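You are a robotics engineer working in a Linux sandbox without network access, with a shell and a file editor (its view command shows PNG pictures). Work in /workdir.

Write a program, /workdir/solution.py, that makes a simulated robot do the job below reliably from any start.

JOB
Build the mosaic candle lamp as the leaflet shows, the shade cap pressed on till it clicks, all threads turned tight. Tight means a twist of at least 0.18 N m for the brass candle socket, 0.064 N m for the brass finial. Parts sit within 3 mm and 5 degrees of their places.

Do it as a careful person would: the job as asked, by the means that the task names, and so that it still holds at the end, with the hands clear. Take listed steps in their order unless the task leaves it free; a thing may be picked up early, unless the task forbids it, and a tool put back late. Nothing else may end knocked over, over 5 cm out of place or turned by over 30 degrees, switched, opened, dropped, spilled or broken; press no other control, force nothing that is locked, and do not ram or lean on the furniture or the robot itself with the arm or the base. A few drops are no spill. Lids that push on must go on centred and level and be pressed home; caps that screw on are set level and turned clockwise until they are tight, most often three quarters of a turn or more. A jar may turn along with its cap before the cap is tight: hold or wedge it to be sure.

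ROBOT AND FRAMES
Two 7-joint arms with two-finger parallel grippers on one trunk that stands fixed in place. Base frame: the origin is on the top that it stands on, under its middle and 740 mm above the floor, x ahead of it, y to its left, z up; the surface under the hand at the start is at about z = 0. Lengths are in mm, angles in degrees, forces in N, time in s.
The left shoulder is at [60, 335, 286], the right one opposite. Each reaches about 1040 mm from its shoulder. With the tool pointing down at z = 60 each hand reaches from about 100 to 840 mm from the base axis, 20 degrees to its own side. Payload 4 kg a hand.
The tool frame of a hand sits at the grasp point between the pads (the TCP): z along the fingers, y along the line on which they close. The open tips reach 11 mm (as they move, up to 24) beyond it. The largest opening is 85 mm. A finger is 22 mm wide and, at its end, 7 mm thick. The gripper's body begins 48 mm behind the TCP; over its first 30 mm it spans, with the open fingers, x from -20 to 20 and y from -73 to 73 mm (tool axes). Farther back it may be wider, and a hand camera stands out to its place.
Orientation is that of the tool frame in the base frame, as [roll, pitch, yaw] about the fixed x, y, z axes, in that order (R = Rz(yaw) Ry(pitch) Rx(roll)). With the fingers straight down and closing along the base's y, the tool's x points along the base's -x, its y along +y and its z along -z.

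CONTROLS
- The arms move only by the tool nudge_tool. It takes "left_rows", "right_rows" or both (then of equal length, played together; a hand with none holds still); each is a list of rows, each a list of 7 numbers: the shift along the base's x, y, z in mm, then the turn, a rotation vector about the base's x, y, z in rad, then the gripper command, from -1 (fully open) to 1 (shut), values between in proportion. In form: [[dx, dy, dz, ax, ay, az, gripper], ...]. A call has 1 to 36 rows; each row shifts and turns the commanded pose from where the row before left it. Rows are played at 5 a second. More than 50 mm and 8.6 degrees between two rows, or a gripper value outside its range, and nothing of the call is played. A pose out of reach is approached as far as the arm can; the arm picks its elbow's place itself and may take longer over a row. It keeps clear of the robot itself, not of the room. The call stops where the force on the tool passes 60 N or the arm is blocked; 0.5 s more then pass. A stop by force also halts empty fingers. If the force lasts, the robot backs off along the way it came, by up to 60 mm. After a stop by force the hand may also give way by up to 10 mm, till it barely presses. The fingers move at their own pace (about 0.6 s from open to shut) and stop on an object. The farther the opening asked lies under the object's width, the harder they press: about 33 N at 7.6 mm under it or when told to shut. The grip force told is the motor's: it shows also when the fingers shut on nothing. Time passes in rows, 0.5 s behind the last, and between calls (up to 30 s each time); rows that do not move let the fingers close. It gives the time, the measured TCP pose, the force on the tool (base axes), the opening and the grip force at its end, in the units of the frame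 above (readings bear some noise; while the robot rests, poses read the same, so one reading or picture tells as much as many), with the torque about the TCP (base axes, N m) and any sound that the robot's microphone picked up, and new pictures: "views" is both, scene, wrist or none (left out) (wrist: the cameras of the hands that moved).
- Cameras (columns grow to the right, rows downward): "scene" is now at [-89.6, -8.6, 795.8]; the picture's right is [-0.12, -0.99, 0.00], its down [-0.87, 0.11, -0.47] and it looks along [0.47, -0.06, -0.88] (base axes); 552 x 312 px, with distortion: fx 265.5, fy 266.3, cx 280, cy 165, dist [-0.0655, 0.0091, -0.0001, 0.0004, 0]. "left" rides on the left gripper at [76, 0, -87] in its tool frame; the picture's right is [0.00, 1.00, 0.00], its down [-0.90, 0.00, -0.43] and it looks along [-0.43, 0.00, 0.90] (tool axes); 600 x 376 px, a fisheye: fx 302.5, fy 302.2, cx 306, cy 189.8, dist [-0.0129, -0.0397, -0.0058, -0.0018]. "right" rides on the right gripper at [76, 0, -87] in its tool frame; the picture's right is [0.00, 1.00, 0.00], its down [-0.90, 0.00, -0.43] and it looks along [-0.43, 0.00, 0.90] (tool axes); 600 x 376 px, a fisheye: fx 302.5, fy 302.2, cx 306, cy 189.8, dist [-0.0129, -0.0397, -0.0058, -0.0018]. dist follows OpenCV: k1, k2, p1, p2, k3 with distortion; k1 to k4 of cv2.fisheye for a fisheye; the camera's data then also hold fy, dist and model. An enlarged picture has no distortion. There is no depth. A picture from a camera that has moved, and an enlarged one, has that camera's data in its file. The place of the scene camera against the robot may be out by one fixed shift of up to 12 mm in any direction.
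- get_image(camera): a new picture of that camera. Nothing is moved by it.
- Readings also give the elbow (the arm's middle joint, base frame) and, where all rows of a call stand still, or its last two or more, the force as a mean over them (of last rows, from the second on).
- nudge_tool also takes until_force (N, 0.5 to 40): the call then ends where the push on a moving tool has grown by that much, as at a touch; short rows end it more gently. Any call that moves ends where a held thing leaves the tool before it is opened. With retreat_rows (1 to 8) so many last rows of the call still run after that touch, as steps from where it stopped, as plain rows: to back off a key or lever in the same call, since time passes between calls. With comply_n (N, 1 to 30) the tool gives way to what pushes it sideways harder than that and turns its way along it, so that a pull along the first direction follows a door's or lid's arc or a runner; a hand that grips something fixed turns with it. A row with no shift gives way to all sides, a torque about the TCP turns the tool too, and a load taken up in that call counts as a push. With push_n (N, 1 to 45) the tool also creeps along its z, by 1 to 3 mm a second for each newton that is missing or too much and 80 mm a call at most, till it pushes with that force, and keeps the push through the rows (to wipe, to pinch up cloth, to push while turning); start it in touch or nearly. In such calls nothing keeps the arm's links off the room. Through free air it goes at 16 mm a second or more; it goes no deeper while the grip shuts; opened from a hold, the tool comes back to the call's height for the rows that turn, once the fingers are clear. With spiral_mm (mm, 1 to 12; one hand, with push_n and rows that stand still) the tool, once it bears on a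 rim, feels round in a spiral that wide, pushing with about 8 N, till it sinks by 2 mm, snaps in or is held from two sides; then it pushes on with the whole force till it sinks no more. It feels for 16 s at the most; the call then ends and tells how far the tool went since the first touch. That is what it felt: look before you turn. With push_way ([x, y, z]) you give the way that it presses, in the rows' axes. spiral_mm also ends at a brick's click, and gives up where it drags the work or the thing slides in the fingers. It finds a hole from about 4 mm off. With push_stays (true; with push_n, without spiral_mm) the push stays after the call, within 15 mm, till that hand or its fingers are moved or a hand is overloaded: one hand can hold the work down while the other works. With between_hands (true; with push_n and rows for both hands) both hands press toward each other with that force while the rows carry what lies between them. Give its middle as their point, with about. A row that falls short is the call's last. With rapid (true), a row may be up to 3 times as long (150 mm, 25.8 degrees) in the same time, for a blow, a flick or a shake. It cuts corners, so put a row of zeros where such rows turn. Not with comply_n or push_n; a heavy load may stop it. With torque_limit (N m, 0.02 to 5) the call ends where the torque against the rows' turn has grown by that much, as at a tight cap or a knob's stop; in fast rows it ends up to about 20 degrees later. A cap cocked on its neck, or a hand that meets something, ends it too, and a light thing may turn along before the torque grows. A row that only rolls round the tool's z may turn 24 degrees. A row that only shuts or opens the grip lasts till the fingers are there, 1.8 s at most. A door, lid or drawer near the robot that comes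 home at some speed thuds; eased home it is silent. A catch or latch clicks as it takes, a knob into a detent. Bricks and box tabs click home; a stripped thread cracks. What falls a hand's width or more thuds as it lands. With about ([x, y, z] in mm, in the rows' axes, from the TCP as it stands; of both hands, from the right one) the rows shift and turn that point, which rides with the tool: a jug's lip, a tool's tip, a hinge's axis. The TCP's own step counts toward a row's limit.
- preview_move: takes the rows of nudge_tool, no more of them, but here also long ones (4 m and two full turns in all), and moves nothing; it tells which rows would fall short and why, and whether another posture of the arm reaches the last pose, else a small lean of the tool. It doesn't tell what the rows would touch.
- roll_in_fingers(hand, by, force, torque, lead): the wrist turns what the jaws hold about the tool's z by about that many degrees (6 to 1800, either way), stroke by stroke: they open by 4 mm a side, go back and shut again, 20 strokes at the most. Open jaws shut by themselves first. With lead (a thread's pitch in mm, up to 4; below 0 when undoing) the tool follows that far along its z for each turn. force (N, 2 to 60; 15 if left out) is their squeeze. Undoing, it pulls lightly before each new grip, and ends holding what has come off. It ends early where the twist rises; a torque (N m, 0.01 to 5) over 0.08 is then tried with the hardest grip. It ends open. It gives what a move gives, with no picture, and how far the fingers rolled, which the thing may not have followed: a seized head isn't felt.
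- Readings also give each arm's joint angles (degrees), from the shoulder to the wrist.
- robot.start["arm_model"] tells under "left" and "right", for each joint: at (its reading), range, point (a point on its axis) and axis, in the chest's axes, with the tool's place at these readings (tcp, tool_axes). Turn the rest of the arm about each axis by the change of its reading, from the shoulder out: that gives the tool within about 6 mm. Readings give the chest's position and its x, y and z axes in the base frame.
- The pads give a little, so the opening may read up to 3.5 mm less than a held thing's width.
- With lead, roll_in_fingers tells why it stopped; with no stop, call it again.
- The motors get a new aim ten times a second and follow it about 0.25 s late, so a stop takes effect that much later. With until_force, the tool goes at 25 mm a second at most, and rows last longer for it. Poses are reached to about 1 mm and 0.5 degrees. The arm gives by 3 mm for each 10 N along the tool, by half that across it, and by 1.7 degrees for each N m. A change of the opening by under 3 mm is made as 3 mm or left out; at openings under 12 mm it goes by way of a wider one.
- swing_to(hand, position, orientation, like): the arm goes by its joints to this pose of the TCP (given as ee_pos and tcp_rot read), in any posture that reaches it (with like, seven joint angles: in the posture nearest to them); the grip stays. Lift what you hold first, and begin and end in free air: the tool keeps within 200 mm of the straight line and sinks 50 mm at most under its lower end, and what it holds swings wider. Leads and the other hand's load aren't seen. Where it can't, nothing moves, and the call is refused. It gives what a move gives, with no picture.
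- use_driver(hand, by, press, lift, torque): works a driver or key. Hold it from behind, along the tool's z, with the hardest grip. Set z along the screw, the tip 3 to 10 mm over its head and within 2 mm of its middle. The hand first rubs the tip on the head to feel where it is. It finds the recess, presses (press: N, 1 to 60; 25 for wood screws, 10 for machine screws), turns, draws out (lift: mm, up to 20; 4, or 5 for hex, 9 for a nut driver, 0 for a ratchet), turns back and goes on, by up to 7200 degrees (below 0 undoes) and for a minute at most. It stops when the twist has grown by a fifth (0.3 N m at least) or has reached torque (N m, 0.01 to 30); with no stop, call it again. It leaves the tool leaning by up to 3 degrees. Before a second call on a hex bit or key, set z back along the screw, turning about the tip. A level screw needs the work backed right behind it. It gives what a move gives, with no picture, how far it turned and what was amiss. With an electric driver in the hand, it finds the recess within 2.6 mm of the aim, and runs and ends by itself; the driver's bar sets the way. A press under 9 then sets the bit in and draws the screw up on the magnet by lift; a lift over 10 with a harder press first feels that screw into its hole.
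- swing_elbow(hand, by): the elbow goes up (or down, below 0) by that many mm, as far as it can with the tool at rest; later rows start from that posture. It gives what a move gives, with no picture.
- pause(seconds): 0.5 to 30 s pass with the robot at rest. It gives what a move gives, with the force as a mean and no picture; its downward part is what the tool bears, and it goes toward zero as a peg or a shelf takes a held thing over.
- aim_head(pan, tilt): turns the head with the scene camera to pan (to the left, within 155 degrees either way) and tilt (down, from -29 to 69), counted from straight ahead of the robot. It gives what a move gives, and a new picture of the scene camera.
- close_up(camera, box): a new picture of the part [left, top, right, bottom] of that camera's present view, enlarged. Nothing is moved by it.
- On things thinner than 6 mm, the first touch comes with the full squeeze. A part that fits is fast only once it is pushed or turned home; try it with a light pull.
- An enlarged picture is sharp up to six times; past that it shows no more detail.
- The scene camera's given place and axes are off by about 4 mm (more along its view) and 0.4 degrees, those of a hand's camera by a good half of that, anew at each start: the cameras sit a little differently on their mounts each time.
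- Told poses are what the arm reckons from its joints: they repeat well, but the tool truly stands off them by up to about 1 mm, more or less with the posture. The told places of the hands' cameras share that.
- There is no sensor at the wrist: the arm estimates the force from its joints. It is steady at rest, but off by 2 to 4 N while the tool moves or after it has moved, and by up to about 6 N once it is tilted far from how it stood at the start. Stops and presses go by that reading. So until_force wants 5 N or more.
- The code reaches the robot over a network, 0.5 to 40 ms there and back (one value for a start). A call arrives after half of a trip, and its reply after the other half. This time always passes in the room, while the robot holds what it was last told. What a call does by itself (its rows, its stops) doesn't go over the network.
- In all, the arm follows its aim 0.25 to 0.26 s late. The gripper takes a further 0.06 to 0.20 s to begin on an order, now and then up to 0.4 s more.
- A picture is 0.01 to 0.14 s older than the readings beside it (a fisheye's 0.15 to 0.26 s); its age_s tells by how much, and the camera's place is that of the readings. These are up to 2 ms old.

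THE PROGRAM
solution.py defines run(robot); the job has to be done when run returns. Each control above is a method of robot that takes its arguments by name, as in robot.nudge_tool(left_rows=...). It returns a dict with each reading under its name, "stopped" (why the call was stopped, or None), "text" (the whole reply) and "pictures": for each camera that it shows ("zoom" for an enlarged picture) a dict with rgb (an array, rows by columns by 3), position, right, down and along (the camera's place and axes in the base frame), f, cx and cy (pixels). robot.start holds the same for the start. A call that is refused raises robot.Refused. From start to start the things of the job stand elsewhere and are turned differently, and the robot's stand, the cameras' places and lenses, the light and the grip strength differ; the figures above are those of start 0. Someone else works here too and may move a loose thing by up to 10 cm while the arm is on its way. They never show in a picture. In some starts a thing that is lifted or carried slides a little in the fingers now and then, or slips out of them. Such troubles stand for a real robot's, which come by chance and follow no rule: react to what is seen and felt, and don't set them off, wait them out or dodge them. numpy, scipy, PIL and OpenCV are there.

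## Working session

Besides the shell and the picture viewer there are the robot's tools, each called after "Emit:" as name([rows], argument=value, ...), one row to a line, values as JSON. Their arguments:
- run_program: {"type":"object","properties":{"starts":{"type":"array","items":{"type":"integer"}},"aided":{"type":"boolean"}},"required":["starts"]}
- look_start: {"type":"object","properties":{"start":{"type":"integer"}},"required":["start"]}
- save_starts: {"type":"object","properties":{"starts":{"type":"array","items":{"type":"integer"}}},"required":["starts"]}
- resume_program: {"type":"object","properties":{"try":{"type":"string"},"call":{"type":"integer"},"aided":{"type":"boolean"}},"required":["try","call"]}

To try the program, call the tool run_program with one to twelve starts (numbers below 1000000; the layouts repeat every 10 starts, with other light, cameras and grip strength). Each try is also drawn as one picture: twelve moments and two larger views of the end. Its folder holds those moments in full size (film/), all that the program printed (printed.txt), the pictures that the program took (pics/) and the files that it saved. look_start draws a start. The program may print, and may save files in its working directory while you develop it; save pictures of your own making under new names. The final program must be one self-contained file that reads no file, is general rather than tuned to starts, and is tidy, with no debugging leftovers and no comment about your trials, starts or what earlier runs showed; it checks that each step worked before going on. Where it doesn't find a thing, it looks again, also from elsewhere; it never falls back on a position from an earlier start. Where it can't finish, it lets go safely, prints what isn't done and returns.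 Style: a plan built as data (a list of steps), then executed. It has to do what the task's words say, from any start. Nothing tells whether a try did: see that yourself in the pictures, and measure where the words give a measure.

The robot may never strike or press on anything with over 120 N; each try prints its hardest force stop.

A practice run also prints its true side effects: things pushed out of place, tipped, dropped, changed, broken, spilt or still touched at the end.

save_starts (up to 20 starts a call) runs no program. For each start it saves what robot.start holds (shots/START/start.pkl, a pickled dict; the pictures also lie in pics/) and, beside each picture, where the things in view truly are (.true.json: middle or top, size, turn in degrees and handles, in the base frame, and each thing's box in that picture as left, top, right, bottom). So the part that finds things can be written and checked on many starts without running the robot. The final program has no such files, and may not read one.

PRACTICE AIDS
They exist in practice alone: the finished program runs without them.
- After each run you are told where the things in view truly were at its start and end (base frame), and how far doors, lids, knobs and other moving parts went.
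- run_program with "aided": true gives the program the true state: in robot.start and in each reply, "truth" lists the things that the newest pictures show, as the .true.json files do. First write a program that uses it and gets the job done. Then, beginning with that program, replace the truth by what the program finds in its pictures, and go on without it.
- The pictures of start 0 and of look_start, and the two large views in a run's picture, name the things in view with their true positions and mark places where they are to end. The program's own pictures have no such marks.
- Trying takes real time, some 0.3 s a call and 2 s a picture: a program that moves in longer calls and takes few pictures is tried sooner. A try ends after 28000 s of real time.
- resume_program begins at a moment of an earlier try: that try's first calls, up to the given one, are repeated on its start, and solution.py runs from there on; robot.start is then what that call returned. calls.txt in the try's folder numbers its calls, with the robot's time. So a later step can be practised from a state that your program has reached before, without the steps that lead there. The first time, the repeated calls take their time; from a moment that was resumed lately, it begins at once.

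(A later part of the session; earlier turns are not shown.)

View /workdir/runs/022_start0/film.png

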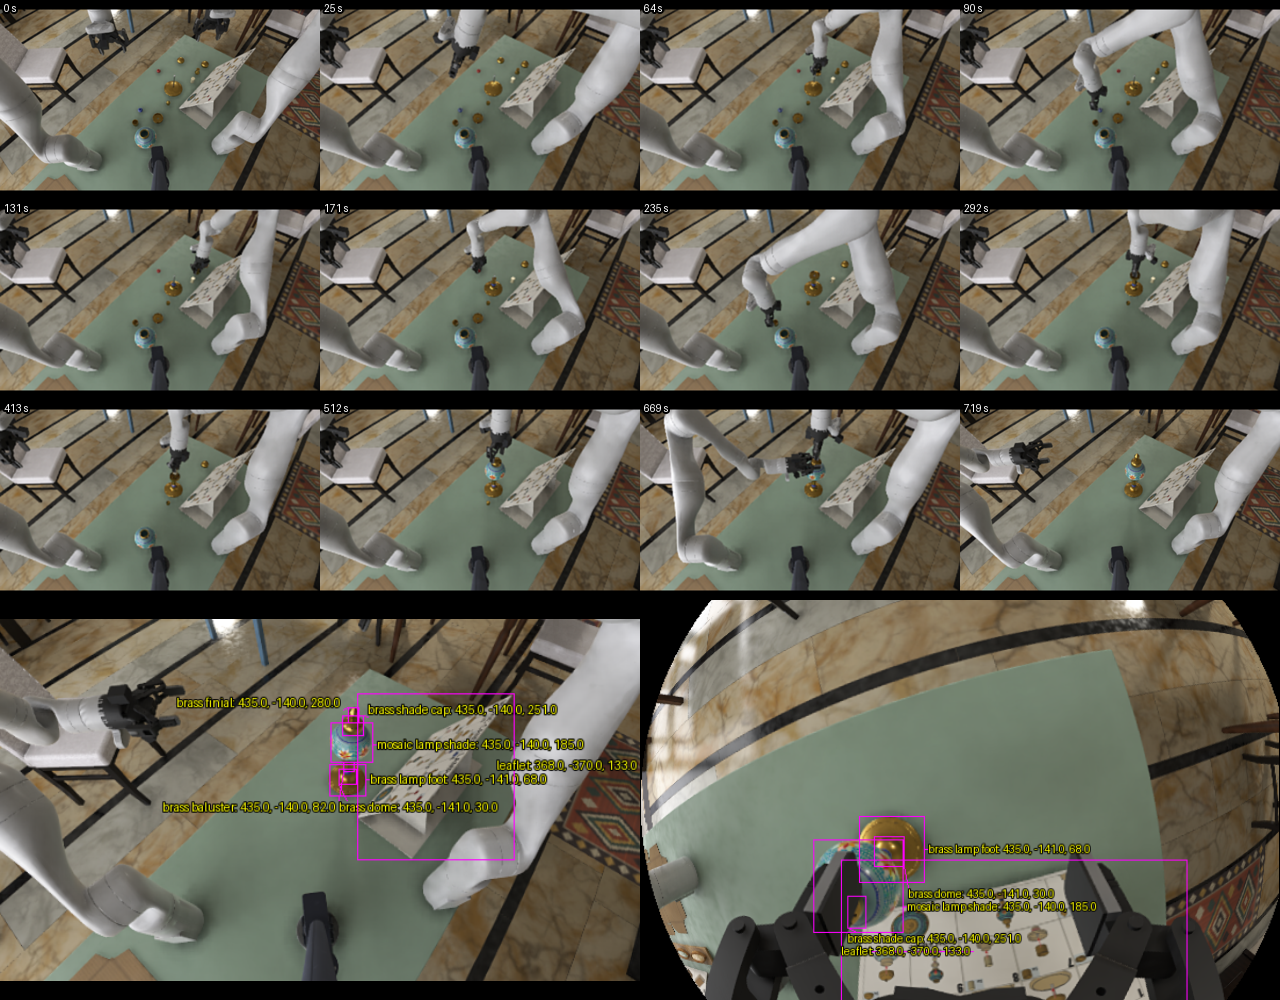

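```bash
cd /workdir; wc runs/022_start0/trace.txt; grep -v " pic[0-9]" runs/022_start0/trace.txt | cut -c1-210 | head -120
```

```text
  660 11859 69494 runs/022_start0/trace.txt
=== STEP unfold the arms after call 0
  #1 1.0 l 2 [437.4, 139.0, 380.2] [-180, 0, -180] F [-1.2, 1.6, -0.5] Tz 0.01 w 85.2 0 q [0, 19, -39, 75, 12, 90, 142] unfold<carry  
  #2 1.9 r 2 [464.7, -280.8, 380.0] [-180, 0, -180] F [-1.5, 1.0, 0.0] Tz -0.16 w 85.2 0 q [-38, 27, -74, 77, 26, 94, 148] unfold<carry  
  #3 5.0 l 0 [400.0, 480.5, 399.9] [-180, 0, -90] F [0.2, -0.3, -0.2] Tz 0.11 w 85.2 0 q [-54, 11, -38, 80, 7, 92, 107] swing<unfold<carry  
  #4 12.3 r 0 [576.5, -211.9, 359.9] [180, -20, 28] F [-0.7, 0.6, 0.8] Tz 0.09 w 85.2 0 q [1, 17, -11, 80, -3, 64, 18] swing<unfold<carry  
=== STEP find the parts after call 4
  #5 13.2 r 2 [577.7, -212.3, 359.6] [-180, -20, 28] F [-1.3, 0.6, 0.3] Tz 0.06 w 85.2 0 q [1, 17, -11, 81, -3, 64, 18] travel<look_out_from<survey  
   > recognise upright of 7 at [ 444.4 -141.1]: foot 0.66 [ 438.5 -140.6   -0. ] err [-4.5 -0.6 -0. ] tilt 0.0/0
   > recognise fallen of 1 at [ 444.4 -141.1]: foot 0.66 [ 438.5 -140.6   -0. ] err [-4.5 -0.6 -0. ] tilt 0.0/0
   > recognise upright of 1 at [240.3 -70.4]: shade 0.14 [294.5 -91.9  -0. ] err [ 158.5 -142.9   -0. ] tilt 0.0/0
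   > recognise fallen of 1 at [240.3 -70.4]: shade 0.20 [ 283.9 -142.4   52.8] err [ 150.3 -134.4   -5.1] tilt 88.9/0
   > recognise upright of 7 at [ 665.7 -226.7]: dome 0.97 [ 666.  -229.6   -0. ] err [-4.   0.4 -0. ] tilt 0.0/0
   > recognise upright of 7 at [ 609.3 -384.4]: shade cap 0.71 [ 608.5 -388.    -0. ] err [-3.5  1.   0.3] tilt 0.0/0
   > recognise upright of 7 at [ 541.3 -315.2]: baluster 1.05 [ 540.6 -316.9   -0. ] err [-3.4  0.1  0.1] tilt 0.0/0
   > recognise upright of 1 at [ 470.6 -273.3]: candle 1.06 [ 476.3 -270.9    0. ] err [-3.7  0.1  2.5] tilt 0.0/0
   > recognise upright of 1 at [587.7 -65. ]: red bead 1.07 [586.2 -65.4  -0. ] err [-4.8 -0.4 -0. ] tilt 0.0/0
   > recognise upright of 7 at [228.7 105.1]: candle socket 0.85 [232.2 100.5  -0. ] err [-2.8 -2.5 -0. ] tilt 0.0/0
   > recognise upright of 1 at [315.3  69.2]: blue bead 0.97 [311.1  70.5  -0. ] err [-3.9 -1.5 -0. ] tilt 0.0/0
  #17 24.1 r 10 [323.2, 42.7, 360.0] [-180, -20, 70] F [-1.4, 1.4, -0.1] Tz -0.26 w 85.2 0 q [24, 8, -30, 93, -2, 61, 18] travel<look_out_from<survey  
   > recognise upright of 1 at [112.3  52. ]: shade 0.61 [134.5  48.5  -0. ] err [-1.5 -2.5 -0. ] tilt 0.0/0
   > recognise fallen of 1 at [112.3  52. ]: shade 0.61 [134.5  48.5  -0. ] err [-1.5 -2.5 -0. ] tilt 0.0/0
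   > recognise upright of 7 at [249.9 -22.1]: shade ring 1.07 [249.3 -24.4  -0. ] err [-2.7 -1.4 -0. ] tilt 0.0/0
   > recognise upright of 1 at [  93.9 -255.6]: shade -0.06 [ 111.9 -240.3    0. ] err [ -24.1 -291.3    0. ] tilt 0.0/0
   > recognise fallen of 1 at [  93.9 -255.6]: shade -0.01 [  83.9 -226.9   70.3] err [   2.1 -293.8   -5.9] tilt 107.0/0
   > recognise upright of 7 at [334.5 -94.4]: finial 0.92 [335.5 -94.5  -0. ] err [-2.5 -1.5  0.1] tilt 0.0/0
   > fit_leaflet [ 358.3 -369.6    0. ] [368.0, -370.0, 133.0]
=== STEP measure the foot after call 23
  #24 39.7 r 11 [439.8, -141.5, 259.6] [180, 0, 142] F [-2.0, 1.8, 0.7] Tz 0.17 w 85.2 0 q [1, 22, -36, 92, 14, 70, 103] travel<measure_foot<carry  
  #27 44.1 r 14 [440.0, -141.7, 189.7] [-180, 0, 42] F [-0.7, -0.2, 1.3] Tz -0.02 w 85.2 0 q [18, 23, -12, 101, 6, 56, 10] travel<measure_foot<carry  
  #30 48.5 r 14 [439.4, -141.7, 260.8] [-180, 0, -58] F [-0.7, 1.0, 1.8] Tz -0.09 w 85.2 0 q [33, 18, 9, 94, -3, 68, -81] travel<measure_foot<carry  
   > calibrate [ 1.8 -0.6 -4. ] [ 1.9 -0.2 -0.3] err [-1.8 -0.1  0. ] tilt 0.0/0
=== STEP slide the dome onto the rod after call 32
  #33 53.0 r 12 [667.0, -230.5, 121.3] [180, 0, 25] F [-1.8, -0.1, -0.4] Tz 0.12 w 85.2 0 q [6, 51, -8, 62, 7, 67, 11] travel<look_at<locate<fetch  
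   > recognise upright of 6 at [ 666.  -229.6]: dome 0.96 [ 669.  -229.9    0. ] err [-1.   0.1  0. ] tilt 0.0/0
   > recognise fallen of 1 at [ 666.  -229.6]: dome 0.96 [ 669.  -229.9    0. ] err [-1.   0.1  0. ] tilt 0.0/0
  #37 56.4 r 3 [670.0, -230.8, 63.7] [-180, 0, 25] F [-1.8, -0.5, 0.4] Tz 0.0 w 71.2 0 q [6, 55, -8, 64, 7, 61, 11] travel<take<fetch<put_on  
  #38 58.8 r 9 [670.7, -230.4, 24.1] [-180, 0, 25] F [-1.3, 1.1, 2.3] Tz 0.24 w 71.2 0 q [6, 58, -7, 66, 7, 56, 11] approach<take<fetch<put_on  
  #39 60.4 r 1 [670.6, -230.3, 24.1] [-180, 0, 25] F [-1.2, 1.1, 2.4] Tz 0.3 w 51.6 33 q [6, 58, -7, 66, 7, 56, 11] grip<close_on<take<fetch<put_on  
   > fit_near dome mark 0.69 [ 668.4 -230.2    0. ] err [-1.6 -0.2  0. ] tilt 0.0/0
   > fit_near dome mark 0.73 [ 668.9 -230.     0.8] err [-1.1 -0.1  0.8] tilt 0.2/0
  #42 64.2 r 10 [544.5, -181.3, 50.0] [-180, 0, 42] F [-1.7, 0.1, 0.4] Tz 0.22 w 51.6 32 q [10, 45, -12, 93, 12, 43, 16] travel<carry_to_lamp<lower_onto_lamp<put  
  #43 68.2 r 17 [442.2, -140.7, 170.5] [-180, 0, 42] F [-0.5, 0.3, -0.9] Tz 0.11 w 51.6 32 q [15, 26, -16, 102, 8, 53, 8] travel<carry_to_lamp<lower_onto_lamp<put  
CHANGE brass dome [670.0, -230.0, 12.0] -> [443.0, -140.0, 159.0] tilt 0
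   > fit_near foot mark 0.86 [ 441.1 -140.3    0. ] err [-1.9 -0.3  0. ] tilt 0.0/0
   > fit_near dome mark 0.82 [ 441.  -140.2  147.7] err [-2.1 -0.3  0.7] tilt 0.3/0
   > sight_load [ 440.6 -140.5  146.9] hold [-1.5 -1.2 23.8] err [-2.4 -0.6 -0.1] tilt 0.1/0
  #47 70.6 r 2 [442.8, -140.4, 164.5] [-180, 0, 42] F [-0.5, -0.1, -0.8] Tz -0.03 w 51.6 32 q [15, 26, -15, 103, 8, 52, 8] line_up<lower_onto_lamp<put_on<carry  
  #48 72.7 r 8 [442.7, -141.0, 151.8] [-180, 0, 42] F [-0.8, 0.7, -0.4] Tz 0.08 w 51.6 32 q [15, 27, -15, 104, 9, 50, 8] approach<sink<lower_onto_lamp<put_on  
CHANGE brass dome [443.0, -140.0, 159.0] -> [443.0, -141.0, 140.0] tilt 0
   > fit_near dome mark 0.82 [ 441.3 -140.4  128.8] err [-1.7  0.6  0.8] tilt 0.2/0
   > sight_load [ 440.9 -140.7  128. ] hold [-1.4 -1.3 23.9] err [-2.1  0.3  0. ] tilt 0.1/0
  #51 77.7 r 16 [442.7, -140.6, 95.0] [-180, 0, 42] F [-0.7, 1.0, 0.0] Tz 0.13 w 51.6 32 q [17, 33, -13, 107, 11, 41, 6] approach<sink<lower_onto_lamp<put_on  
  #52 78.8 r 1 [442.7, -140.5, 95.0] [-180, 0, 42] F [-0.6, 1.0, 0.6] Tz 0.13 w 67.6 0 q [17, 33, -13, 107, 11, 41, 6] grip<let_go<put_on<carry  
  #53 79.7 r 2 [443.0, -141.4, 120.4] [-180, 0, 42] F [-1.4, 1.1, -0.3] Tz -0.01 w 67.6 0 q [16, 30, -14, 106, 10, 45, 7] travel<inspect<put_on  
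  #54 81.0 r 4 [482.9, -104.7, 185.8] [-180, 0, 42] F [-0.9, 1.0, 0.1] Tz 0.17 w 85.2 0 q [18, 30, -15, 90, 8, 60, 7] travel<inspect<put_on  
CHANGE brass dome [443.0, -141.0, 140.0] -> [443.0, -140.0, 30.0] tilt 0
   > fit_near foot mark 0.67 [ 441.  -140.8    0. ] err [-2.  -0.8  0. ] tilt 0.0/0
   > fit_near dome mark 0.50 [ 440.9 -140.8   18.4] err [-2.1 -0.7  0.4] tilt 0.2/0
   > inspect dome 0.4
=== TRUE brass dome [443.0, -140.0, 30.0] [18.0, 42.0] tilt 0 yaw 123.0 foot [443.0, -140.0, 68.0] 146.0
=== STEP slide the blue bead onto the rod after call 57
  #58 84.7 r 8 [312.4, 69.1, 119.0] [180, 0, 73] F [-1.7, 0.3, -0.7] Tz 0.07 w 85.2 0 q [44, 36, -22, 97, 17, 50, 1] travel<look_at<locate<fetch  
   > recognise upright of 1 at [389.2 -65.3]: shade 0.00 [377.2 -12.1  -0. ] err [241.2 -63.1  -0. ] tilt 0.0/0
   > recognise fallen of 1 at [389.2 -65.3]: shade 0.02 [407.1 -77.7  19.8] err [245.7 -86.8  -6.3] tilt 56.1/0
   > recognise upright of 1 at [311.1  70.5]: blue bead 0.92 [313.3  72.4  -0. ] err [-1.7  0.4 -0. ] tilt 0.0/0
   > recognise fallen of 1 at [311.1  70.5]: blue bead 0.92 [313.3  72.4  -0. ] err [-1.7  0.4 -0. ] tilt 0.0/0
  #63 92.2 r 3 [314.3, 71.3, 66.3] [180, 0, 73] F [-1.7, 0.0, -0.2] Tz 0.1 w 46.4 0 q [45, 41, -20, 99, 19, 43, -1] travel<take<fetch<put_on  
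  #64 94.6 r 9 [314.4, 71.1, 26.4] [180, 0, 73] F [-1.5, -0.1, 0.7] Tz 0.19 w 46.4 0 q [46, 45, -18, 100, 21, 38, -2] approach<take<fetch<put_on  
  #65 96.0 r 1 [314.4, 71.0, 26.5] [180, 0, 73] F [-1.3, -0.1, 1.2] Tz 0.19 w 26.4 32 q [46, 45, -18, 100, 21, 38, -2] grip<close_on<take<fetch<put_on  
   > fit_near blue bead mark 0.72 [313.7  72.4   0. ] err [-1.3  0.4  0. ] tilt 0.0/0
   > fit_near blue bead mark 0.75 [313.9  72.8   0.6] err [-1.1  0.8  0.6] tilt 0.3/0
  #68 99.9 r 10 [385.9, -48.2, 51.6] [180, 0, 42] F [-1.2, 2.1, 0.5] Tz 0.15 w 26.4 32 q [33, 38, -12, 108, 13, 35, -10] travel<carry_to_lamp<lower_onto_lamp<put  
  #69 103.8 r 17 [442.4, -141.8, 173.5] [180, 0, 42] F [-1.4, 1.3, 1.5] Tz 0.18 w 26.4 32 q [16, 25, -13, 102, 7, 54, 9] travel<carry_to_lamp<lower_onto_lamp<put  
CHANGE blue bead [315.0, 72.0, 9.0] -> [444.0, -141.0, 156.0] tilt 0
   > fit_near foot mark 0.91 [ 441.2 -140.2    0. ] err [-1.8 -0.2  0. ] tilt 0.0/0
   > fit_near blue bead mark 0.81 [ 442.4 -140.3  148.7] err [-1.6  0.7  1.7] tilt 0.2/0
   > sight_load [ 442.  -140.6  148. ] hold [ 0.4 -1.3 25.7] err [-1.9  0.4  1. ] tilt 0.5/0
  #73 106.2 r 2 [441.5, -141.9, 166.4] [180, 0, 42] F [-1.2, 1.7, 1.6] Tz 0.25 w 26.4 33 q [17, 26, -13, 102, 7, 53, 9] line_up<lower_onto_lamp<put_on<carry  
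  #74 107.2 r 2 [441.6, -141.9, 166.6] [180, 0, 42] F [-1.2, 1.7, 1.6] Tz 0.25 w 26.4 33 q [17, 26, -13, 102, 7, 53, 9] line_up<lower_onto_lamp<put_on<carry  
  #75 108.1 r 2 [441.2, -140.7, 166.5] [180, 0, 42] F [-1.5, 1.3, 1.3] Tz 0.27 w 26.4 33 q [17, 26, -13, 102, 7, 53, 9] line_up<lower_onto_lamp<put_on<carry  
  #76 110.2 r 8 [441.6, -140.9, 153.8] [180, 0, 42] F [-0.4, 0.9, 0.6] Tz 0.18 w 26.4 32 q [17, 27, -13, 103, 8, 51, 8] approach<sink<lower_onto_lamp<put_on  
CHANGE blue bead [444.0, -141.0, 156.0] -> [443.0, -140.0, 137.0] tilt 0
   > fit_near blue bead mark 0.80 [ 441.8 -139.1  129.5] err [-1.1  1.   1.5] tilt 0.4/0
   > sight_load [ 441.4 -139.4  128.9] hold [ 0.7 -1.3 25.2] err [-1.5  0.7  0.9] tilt 0.7/0
  #79 115.2 r 16 [441.5, -141.0, 96.2] [180, 0, 42] F [-1.8, 0.7, 1.0] Tz 0.13 w 26.4 32 q [18, 32, -12, 107, 10, 41, 7] approach<sink<lower_onto_lamp<put_on  
  #80 116.1 r 1 [441.6, -140.9, 96.1] [180, 0, 42] F [-1.8, 0.8, 1.1] Tz 0.11 w 42.0 0 q [18, 32, -12, 107, 10, 41, 7] grip<let_go<put_on<carry  
  #81 117.0 r 2 [441.3, -141.0, 121.5] [180, 0, 42] F [-1.7, 0.1, 1.5] Tz 0.15 w 42.0 0 q [18, 30, -12, 106, 9, 45, 8] travel<inspect<put_on  
  #82 118.0 r 2 [440.7, -139.2, 118.2] [180, 0, 42] F [-1.0, 0.3, 1.5] Tz 0.21 w 42.0 0 q [18, 30, -12, 106, 9, 45, 7] travel<inspect<put_on  
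  #83 119.3 r 4 [482.0, -103.1, 178.0] [180, 0, 42] F [-2.0, 1.3, 0.4] Tz 0.08 w 85.2 0 q [20, 31, -13, 91, 8, 59, 7] travel<inspect<put_on  
CHANGE blue bead [443.0, -140.0, 137.0] -> [443.0, -141.0, 51.0] tilt 0
   > fit_near foot mark 0.66 [ 441.1 -140.4    0. ] err [-1.9 -0.4  0. ] tilt 0.0/0
   > fit_near blue bead mark 0.84 [ 441.2 -140.5   42.3] err [-1.8  0.5  0.3] tilt 0.1/0
   > inspect blue bead 0.3
=== TRUE blue bead [443.0, -141.0, 51.0] [42.0, 60.0] tilt 0 yaw 78.0 foot [443.0, -140.0, 68.0] 146.0
=== STEP slide the baluster onto the rod after call 86
  #87 122.9 r 7 [540.9, -317.2, 140.6] [-180, 0, 17] F [-0.1, 1.0, 0.2] Tz 0.15 w 85.2 0 q [-2, 33, -5, 94, 3, 53, 13] travel<look_at<locate<fetch  
   > recognise upright of 5 at [ 540.6 -316.9]: baluster 1.06 [ 542.7 -317.2   -0. ] err [-1.3 -0.2  0.1] tilt 0.0/0
   > recognise fallen of 1 at [ 540.6 -316.9]: baluster 1.06 [ 542.7 -317.2   -0. ] err [-1.3 -0.2  0.1] tilt 0.0/0
  #91 126.6 r 3 [542.9, -317.6, 71.9] [-180, 0, 17] F [-0.5, 0.2, 0.5] Tz 0.09 w 52.4 0 q [-2, 40, -4, 97, 4, 43, 13] travel<take<fetch<put_on  
  #92 128.9 r 9 [542.7, -317.0, 32.3] [-180, 0, 17] F [-0.9, -0.3, -0.1] Tz 0.21 w 52.4 0 q [-1, 44, -4, 98, 4, 38, 12] approach<take<fetch<put_on  
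  #93 130.6 r 1 [542.8, -317.1, 32.5] [-180, 0, 17] F [-1.0, -0.5, 0.0] Tz 0.17 w 31.6 32 q [-1, 44, -4, 98, 4, 38, 12] grip<close_on<take<fetch<put_on  
   > fit_near baluster mark 0.67 [ 541.9 -316.3    0. ] err [-2.1  0.7  0.2] tilt 0.0/0
   > fit_near baluster mark 0.72 [ 544.4 -315.9    1.9] err [0.1 1.1 2.1] tilt 0.9/0
  #96 137.2 r 23 [441.4, -139.1, 177.8] [180, 0, 42] F [-1.9, 1.2, -1.3] Tz 0.16 w 31.2 33 q [16, 25, -14, 101, 7, 54, 8] travel<carry_to_lamp<lower_onto_lamp<put  
CHANGE brass baluster [544.0, -317.0, 22.0] -> [443.0, -138.0, 167.0] tilt 1
   > fit_near foot mark 0.91 [ 441.1 -140.2    0. ] err [-1.9 -0.2  0. ] tilt 0.0/0
   > fit_near baluster mark 0.71 [ 442.3 -137.2  147.3] err [-1.   0.8  2. ] tilt 0.7/1
   > sight_load [ 440.2 -138.7  145.4] hold [-0.8 -1.3 32.6] err [-2.7 -0.6  0.1] tilt 0.4/1
  #100 139.8 r 2 [443.0, -141.6, 172.8] [180, 0, 42] F [-1.8, 1.9, -0.6] Tz 0.08 w 31.2 32 q [16, 25, -14, 102, 8, 54, 9] line_up<lower_onto_lamp<put_on<carry  
  #101 140.7 r 2 [442.1, -140.5, 173.9] [180, 0, 42] F [-1.9, 1.9, -1.1] Tz 0.16 w 31.2 32 q [16, 25, -14, 102, 8, 54, 8] line_up<lower_onto_lamp<put_on<carry  
  #102 141.7 r 2 [442.1, -140.6, 173.8] [180, 0, 42] F [-1.9, 1.9, -1.0] Tz 0.12 w 31.2 32 q [16, 25, -14, 102, 8, 54, 8] line_up<lower_onto_lamp<put_on<carry  
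  #103 143.8 r 8 [442.3, -140.7, 160.9] [180, 0, 42] F [-2.1, 1.4, 0.2] Tz 0.26 w 31.2 32 q [16, 26, -14, 103, 8, 52, 8] approach<sink<lower_onto_lamp<put_on  
CHANGE brass baluster [443.0, -138.0, 167.0] -> [443.0, -140.0, 150.0] tilt 1
   > fit_near baluster mark 0.70 [ 443.  -138.2  129.8] err [-0.1  1.7  1.9] tilt 0.4/1
   > sight_load [ 441.  -139.7  127.9] hold [-0.4 -1.7 33. ] err [-1.9  0.4  0. ] tilt 0.5/1
  #106 149.2 r 18 [442.2, -140.9, 92.9] [180, 0, 42] F [-2.6, -1.2, 1.3] Tz 0.18 w 31.2 32 q [18, 33, -12, 108, 10, 41, 6] approach<sink<lower_onto_lamp<put_on  
  #107 150.2 r 1 [442.2, -140.8, 92.9] [180, 0, 42] F [-2.7, -0.6, 2.1] Tz 0.18 w 47.5 0 q [18, 33, -12, 108, 10, 41, 6] grip<let_go<put_on<carry  
  #108 151.1 r 2 [442.6, -140.4, 117.3] [180, 0, 42] F [-2.5, 0.6, 1.7] Tz 0.15 w 47.5 0 q [17, 30, -13, 106, 9, 44, 7] travel<inspect<put_on  
  #109 152.4 r 4 [482.6, -102.6, 203.8] [-180, 0, 42] F [-0.7, 0.3, 0.8] Tz -0.11 w 85.2 0 q [19, 29, -14, 88, 7, 63, 7] travel<inspect<put_on  
CHANGE brass baluster [443.0, -140.0, 150.0] -> [443.0, -140.0, 82.0] tilt 0
```

```bash
cd /workdir && wc -l src/*.py dev/*.py && cat src/a_parts.py
```

```text
   208 src/a_parts.py
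   326 src/b_vision.py
   416 src/c_arm.py
   526 src/d_job.py
   704 dev/_cat.py
    48 dev/ba.py
    54 dev/ba2.py
    19 dev/ba3.py
    35 dev/bench.py
    14 dev/bend.py
    17 dev/cal.py
    17 dev/data.py
    19 dev/e1.py
    12 dev/e10.py
    34 dev/e11.py
    29 dev/e12.py
    38 dev/e2.py
    36 dev/e3.py
    15 dev/e4.py
    13 dev/e5.py
    39 dev/e6.py
    12 dev/e7.py
    24 dev/e8.py
    20 dev/e9.py
    23 dev/held.py
    24 dev/held2.py
    20 dev/held3.py
    15 dev/leaf.py
     9 dev/leaf2.py
    21 dev/lib.py
    11 dev/mont.py
    30 dev/neck.py
    27 dev/onl.py
    20 dev/rec.py
    28 dev/rec2.py
    19 dev/rect.py
    17 dev/rect2.py
    83 dev/spy.py
   192 dev/truth_job.py
    82 dev/xlib.py
  3296 total
"""Builds the mosaic candle lamp with the right arm; the left one steadies the cap for the finial.

Lengths are in mm, angles in degrees, forces in N. Poses are 4 x 4 frames in the base frame.
"""
from dataclasses import dataclass
from functools import cached_property
from itertools import product
from typing import Callable

import cv2
import numpy as np
from scipy import ndimage
from scipy.spatial import ConvexHull
from scipy.spatial.transform import Rotation


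# ------------------------------------------------------------------ geometry

UP = np.array([0.0, 0.0, 1.0])


def unit(v):
    return v / (np.linalg.norm(v, axis=-1, keepdims=True) + 1e-12)


def spin(axis, degrees):
    return cv2.Rodrigues(np.radians(degrees) * np.asarray(axis, float))[0]


def rotvec(rotation):
    return Rotation.from_matrix(rotation).as_rotvec()


def frame(position=(0, 0, 0), rotation=np.eye(3)):
    pose = np.eye(4)
    pose[:3, :3], pose[:3, 3] = rotation, position
    return pose


def place(pose, points):
    return points @ pose[:3, :3].T + pose[:3, 3]


def local(pose, points):
    return (points - pose[:3, 3]) @ pose[:3, :3]


def shifted(pose, shift):
    return frame(pose[:3, 3] + shift, pose[:3, :3])


def at_height(pose, z):
    return shifted(pose, UP * (z - pose[2, 3]))


def turned(pose, rotation, pivot):
    return frame(pivot + rotation @ (pose[:3, 3] - pivot), rotation @ pose[:3, :3])


def moved_spheres(pose, spheres):
    return np.column_stack([place(pose, spheres[:, :3]), spheres[:, 3]])


def headroom(spheres):
    """How far spheres (x, y, z, radius) stay above the table."""
    return (spheres[:, 2] - spheres[:, 3]).min()


def tilt_of(pose):
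    return np.degrees(np.arccos(np.clip(pose[2, 2], -1, 1)))


def apart(a, b):
    """Level distance between two poses."""
    return np.linalg.norm(a[:2, 3] - b[:2, 3])


def tool_pose(position, heading, lean=0.0):
    """The tool with its camera facing `heading`, and its fingers raised that way by `lean`."""
    return frame(position, spin(UP, heading) @ spin([0, 1, 0], 180 - lean))


# ------------------------------------------------------------------ the parts

@dataclass(eq=False)
class Part:
    """A turned part. Its frame sits in the middle of its base, with z along its axis."""
    name: str
    colour: str
    section: list        # corners (radius, height) of its half section, anticlockwise
    rests: tuple = ()    # the tilts at which it can lie when it has fallen
    width: float = 0     # the opening at which the fingers hold it
    waist: float = 0     # height at which the fingers meet it
    grasp: float = 0     # height of the TCP when it is picked up
    entry: float = 0     # height of its base when it first meets the lamp
    seat: float = 0      # height of its base in the finished lamp
    proud: float = 0     # how far above its seat it stays until it is pressed or screwed home
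    pitch: float = 0     # of its thread
    play: float = 0.15   # how far it is likely to sit off the axis
    onto: "Part" = None  # the part whose axis it shares

    CELL, MARGIN = 0.25, 50

    @cached_property
    def corners(self):
        return np.array(self.section, float)

    @property
    def radius(self):
        return self.corners[:, 0].max()

    @property
    def height(self):
        return self.corners[:, 1].max()

    @cached_property
    def field(self):
        """Signed distance from the half section, by height and radius."""
        size = (np.array([self.height + 2 * self.MARGIN, self.radius + self.MARGIN]) / self.CELL).astype(int)
        solid = np.zeros(size, np.uint8)
        cv2.fillPoly(solid, [np.int32((self.corners + [0, self.MARGIN]) / self.CELL * 16)], 1, shift=4)
        outside, inside = (cv2.distanceTransform(mask, cv2.DIST_L2, 0) for mask in (1 - solid, solid))
        return (outside - inside) * self.CELL

    def distance(self, points):
        """Signed distance of points given in the part's frame."""
        cell = np.stack([points[..., 2] + self.MARGIN, np.hypot(points[..., 0], points[..., 1])], -1) / self.CELL
        near = np.clip(cell, 0, np.array(self.field.shape) - 1)
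        index = np.rint(near).astype(int)
        return self.field[index[..., 0], index[..., 1]] + np.linalg.norm(cell - near, axis=-1) * self.CELL

    @cached_property
    def middle(self):
        """Its centre of mass."""
        rows, columns = np.nonzero(self.field < 0)
        return UP * (np.average(rows, weights=columns) * self.CELL - self.MARGIN)

    @cached_property
    def footing(self):
        """The tilt from which it still falls back on its base."""
        return np.degrees(np.arctan2(self.corners[self.corners[:, 1] == 0, 0].max(), self.middle[2]))

    @cached_property
    def spheres(self):
        """Points (x, y, z, radius 0) all over its convex hull, for checking clearances."""
        both = np.vstack([self.corners, self.corners * [-1, 1]])
        angles = np.radians(np.arange(0, 360, 30))
        return np.array([(r * np.cos(a), r * np.sin(a), z, 0)
                         for r, z in both[ConvexHull(both).vertices] if r > 0 for a in angles])

    def on_table(self, rotation, point):
        """Its pose when it touches the table, so turned, with its middle over that point."""
        r, z = self.corners.T
        lowest = (z * rotation[2, 2] - r * np.hypot(*rotation[:2, 2])).min()
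        return frame(np.r_[(point - rotation @ self.middle)[:2], -lowest], rotation)

    def attitudes(self):
        """Every way in which it can lie on the table, upright first."""
        return [spin(UP, way) @ spin([0, 1, 0], tilt)
                for tilt in (0, *self.rests) for way in (range(0, 360, 15) if tilt % 180 else [0])]


BEAD = [(4.5, 1.3), (5.7, 0), (7, 0), (10.9, 1.7), (12.7, 5), (13.5, 9), (12.7, 13), (10.9, 16.3), (7, 18), (4.5, 18)]
GLOBE = [(30.5, 18.1), (36.4, 22.3), (41.6, 27.3), (46, 32.9), (49.7, 38.9), (52.4, 45.4), (53.8, 52.5), (54, 58.8),
         (53.3, 65.5), (51.3, 72.7), (48.3, 78.5), (45.2, 84.9), (41.2, 90.7), (35.6, 95.3), (29.6, 99.5)]

FOOT = Part("foot", "brass",
            [(0, 0), (57, 0), (58, 6), (51.2, 10.5), (40, 15), (26, 18), (4, 18), (4, 134.3), (3.4, 136), (0, 136)])
DOME = Part("dome", "brass",
            [(4.5, 1.3), (5.7, 0), (26, 0), (26, 8.7), (20, 17.1), (8.2, 24), (4.5, 24)],
            rests=(90, 150, 180), width=51, waist=4, grasp=24, entry=136, seat=18, onto=FOOT)
BLUE = Part("blue bead", "blue", BEAD,
            rests=(70, 90, 110, 180), width=26, waist=9, grasp=26, entry=136, seat=42, onto=FOOT)
BALUSTER = Part("baluster", "brass",
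                [(4.5, 1.3), (5.7, 0), (10, 0), (16, 10.3), (16.6, 16.6), (8, 31.2), (7.7, 37), (11.6, 41),
                 (12.1, 44.3), (4.5, 44.3)],
                rests=(60, 99, 180), width=32, waist=14, grasp=33, entry=136, seat=60, onto=FOOT)
RED = Part("red bead", "red", BEAD,
           rests=(70, 90, 110, 180), width=26, waist=9, grasp=26, entry=136, seat=104, onto=FOOT)
RING = Part("shade ring", "brass",
            [(4.5, 1.3), (5.7, 0), (27.7, 0), (29.1, 1.4), (29.2, 15), (27.2, 15), (26, 3.9), (4.5, 3.9)],
            rests=(90, 180), width=57.3, waist=8, grasp=22, entry=136, seat=122, onto=FOOT)
SOCKET = Part("candle socket", "brass",
              [(0, 12), (4, 12), (4, 1.3), (5.3, 0), (15.6, 0), (16.5, 29), (13.5, 29), (12.4, 15), (0, 15)],
              rests=(88, 180), width=32, waist=19, grasp=38, entry=136, seat=126, proud=7.5, pitch=1.25, onto=FOOT)
CANDLE = Part("candle", "cream",
              [(0, 0), (10.7, 0), (12, 1.3), (12, 32), (11.3, 38.3), (0.6, 38.3), (0.6, 43), (0, 43)],
              rests=(90, 180), width=23.6, waist=22, grasp=46, entry=155, seat=141, play=0.3, onto=FOOT)
SHADE = Part("shade", "mosaic",
             [(21.6, 0), (24, 0), (24, 14), *GLOBE, (21.9, 104), (21.9, 116.6), (19, 118), (18, 118), (18, 102.5),
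              (21.6, 99.5)],
             rests=(56, 73, 90, 107, 124, 180), width=43.6, waist=112, grasp=125, entry=184, seat=126, play=2,
             onto=FOOT)
CAP = Part("shade cap", "brass",
           [(0, 13), (22.3, 12), (22.3, 1.5), (23.8, 0), (26, 0), (26, 13.2), (25.3, 15), (20.8, 22.3), (8.5, 27.3),
            (2.4, 27.3), (2.2, 36.6), (0, 36.6)],
           rests=(90, 141), width=52, waist=8, grasp=25, entry=244, seat=233, proud=1.3, play=0.5, onto=SHADE)
FINIAL = Part("finial", "brass",
              [(0, 10), (2.6, 10), (2.6, 1.3), (3.8, 0), (8.8, 0), (10, 1.2), (10, 12), (11.7, 16), (12.3, 20.5),
               (9.8, 26.3), (1, 39.3), (0, 39.3)],
              rests=(83, 118), width=24.4, waist=20, grasp=34, entry=269, seat=260, proud=6.5, pitch=1, onto=CAP)
PARTS = [FOOT, DOME, BLUE, BALUSTER, RED, RING, SOCKET, CANDLE, SHADE, CAP, FINIAL]

TINTS = {"brass": (0.14, -0.16), "red": (0.37, 0.03), "blue": (-0.01, 0.25), "cream": (0.06, -0.02),
         "mosaic": (-0.01, 0.03)}      # red and blue against green, counted from the table's tint

# The leaflet is an easel. Its frame sits in the middle of its lower front edge, with x out of the front.
LEAFLET_WIDTH, LEAFLET_HEIGHT, LEAFLET_DEPTH, LEAFLET_RAKE = 420, 265, 193, 134
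```

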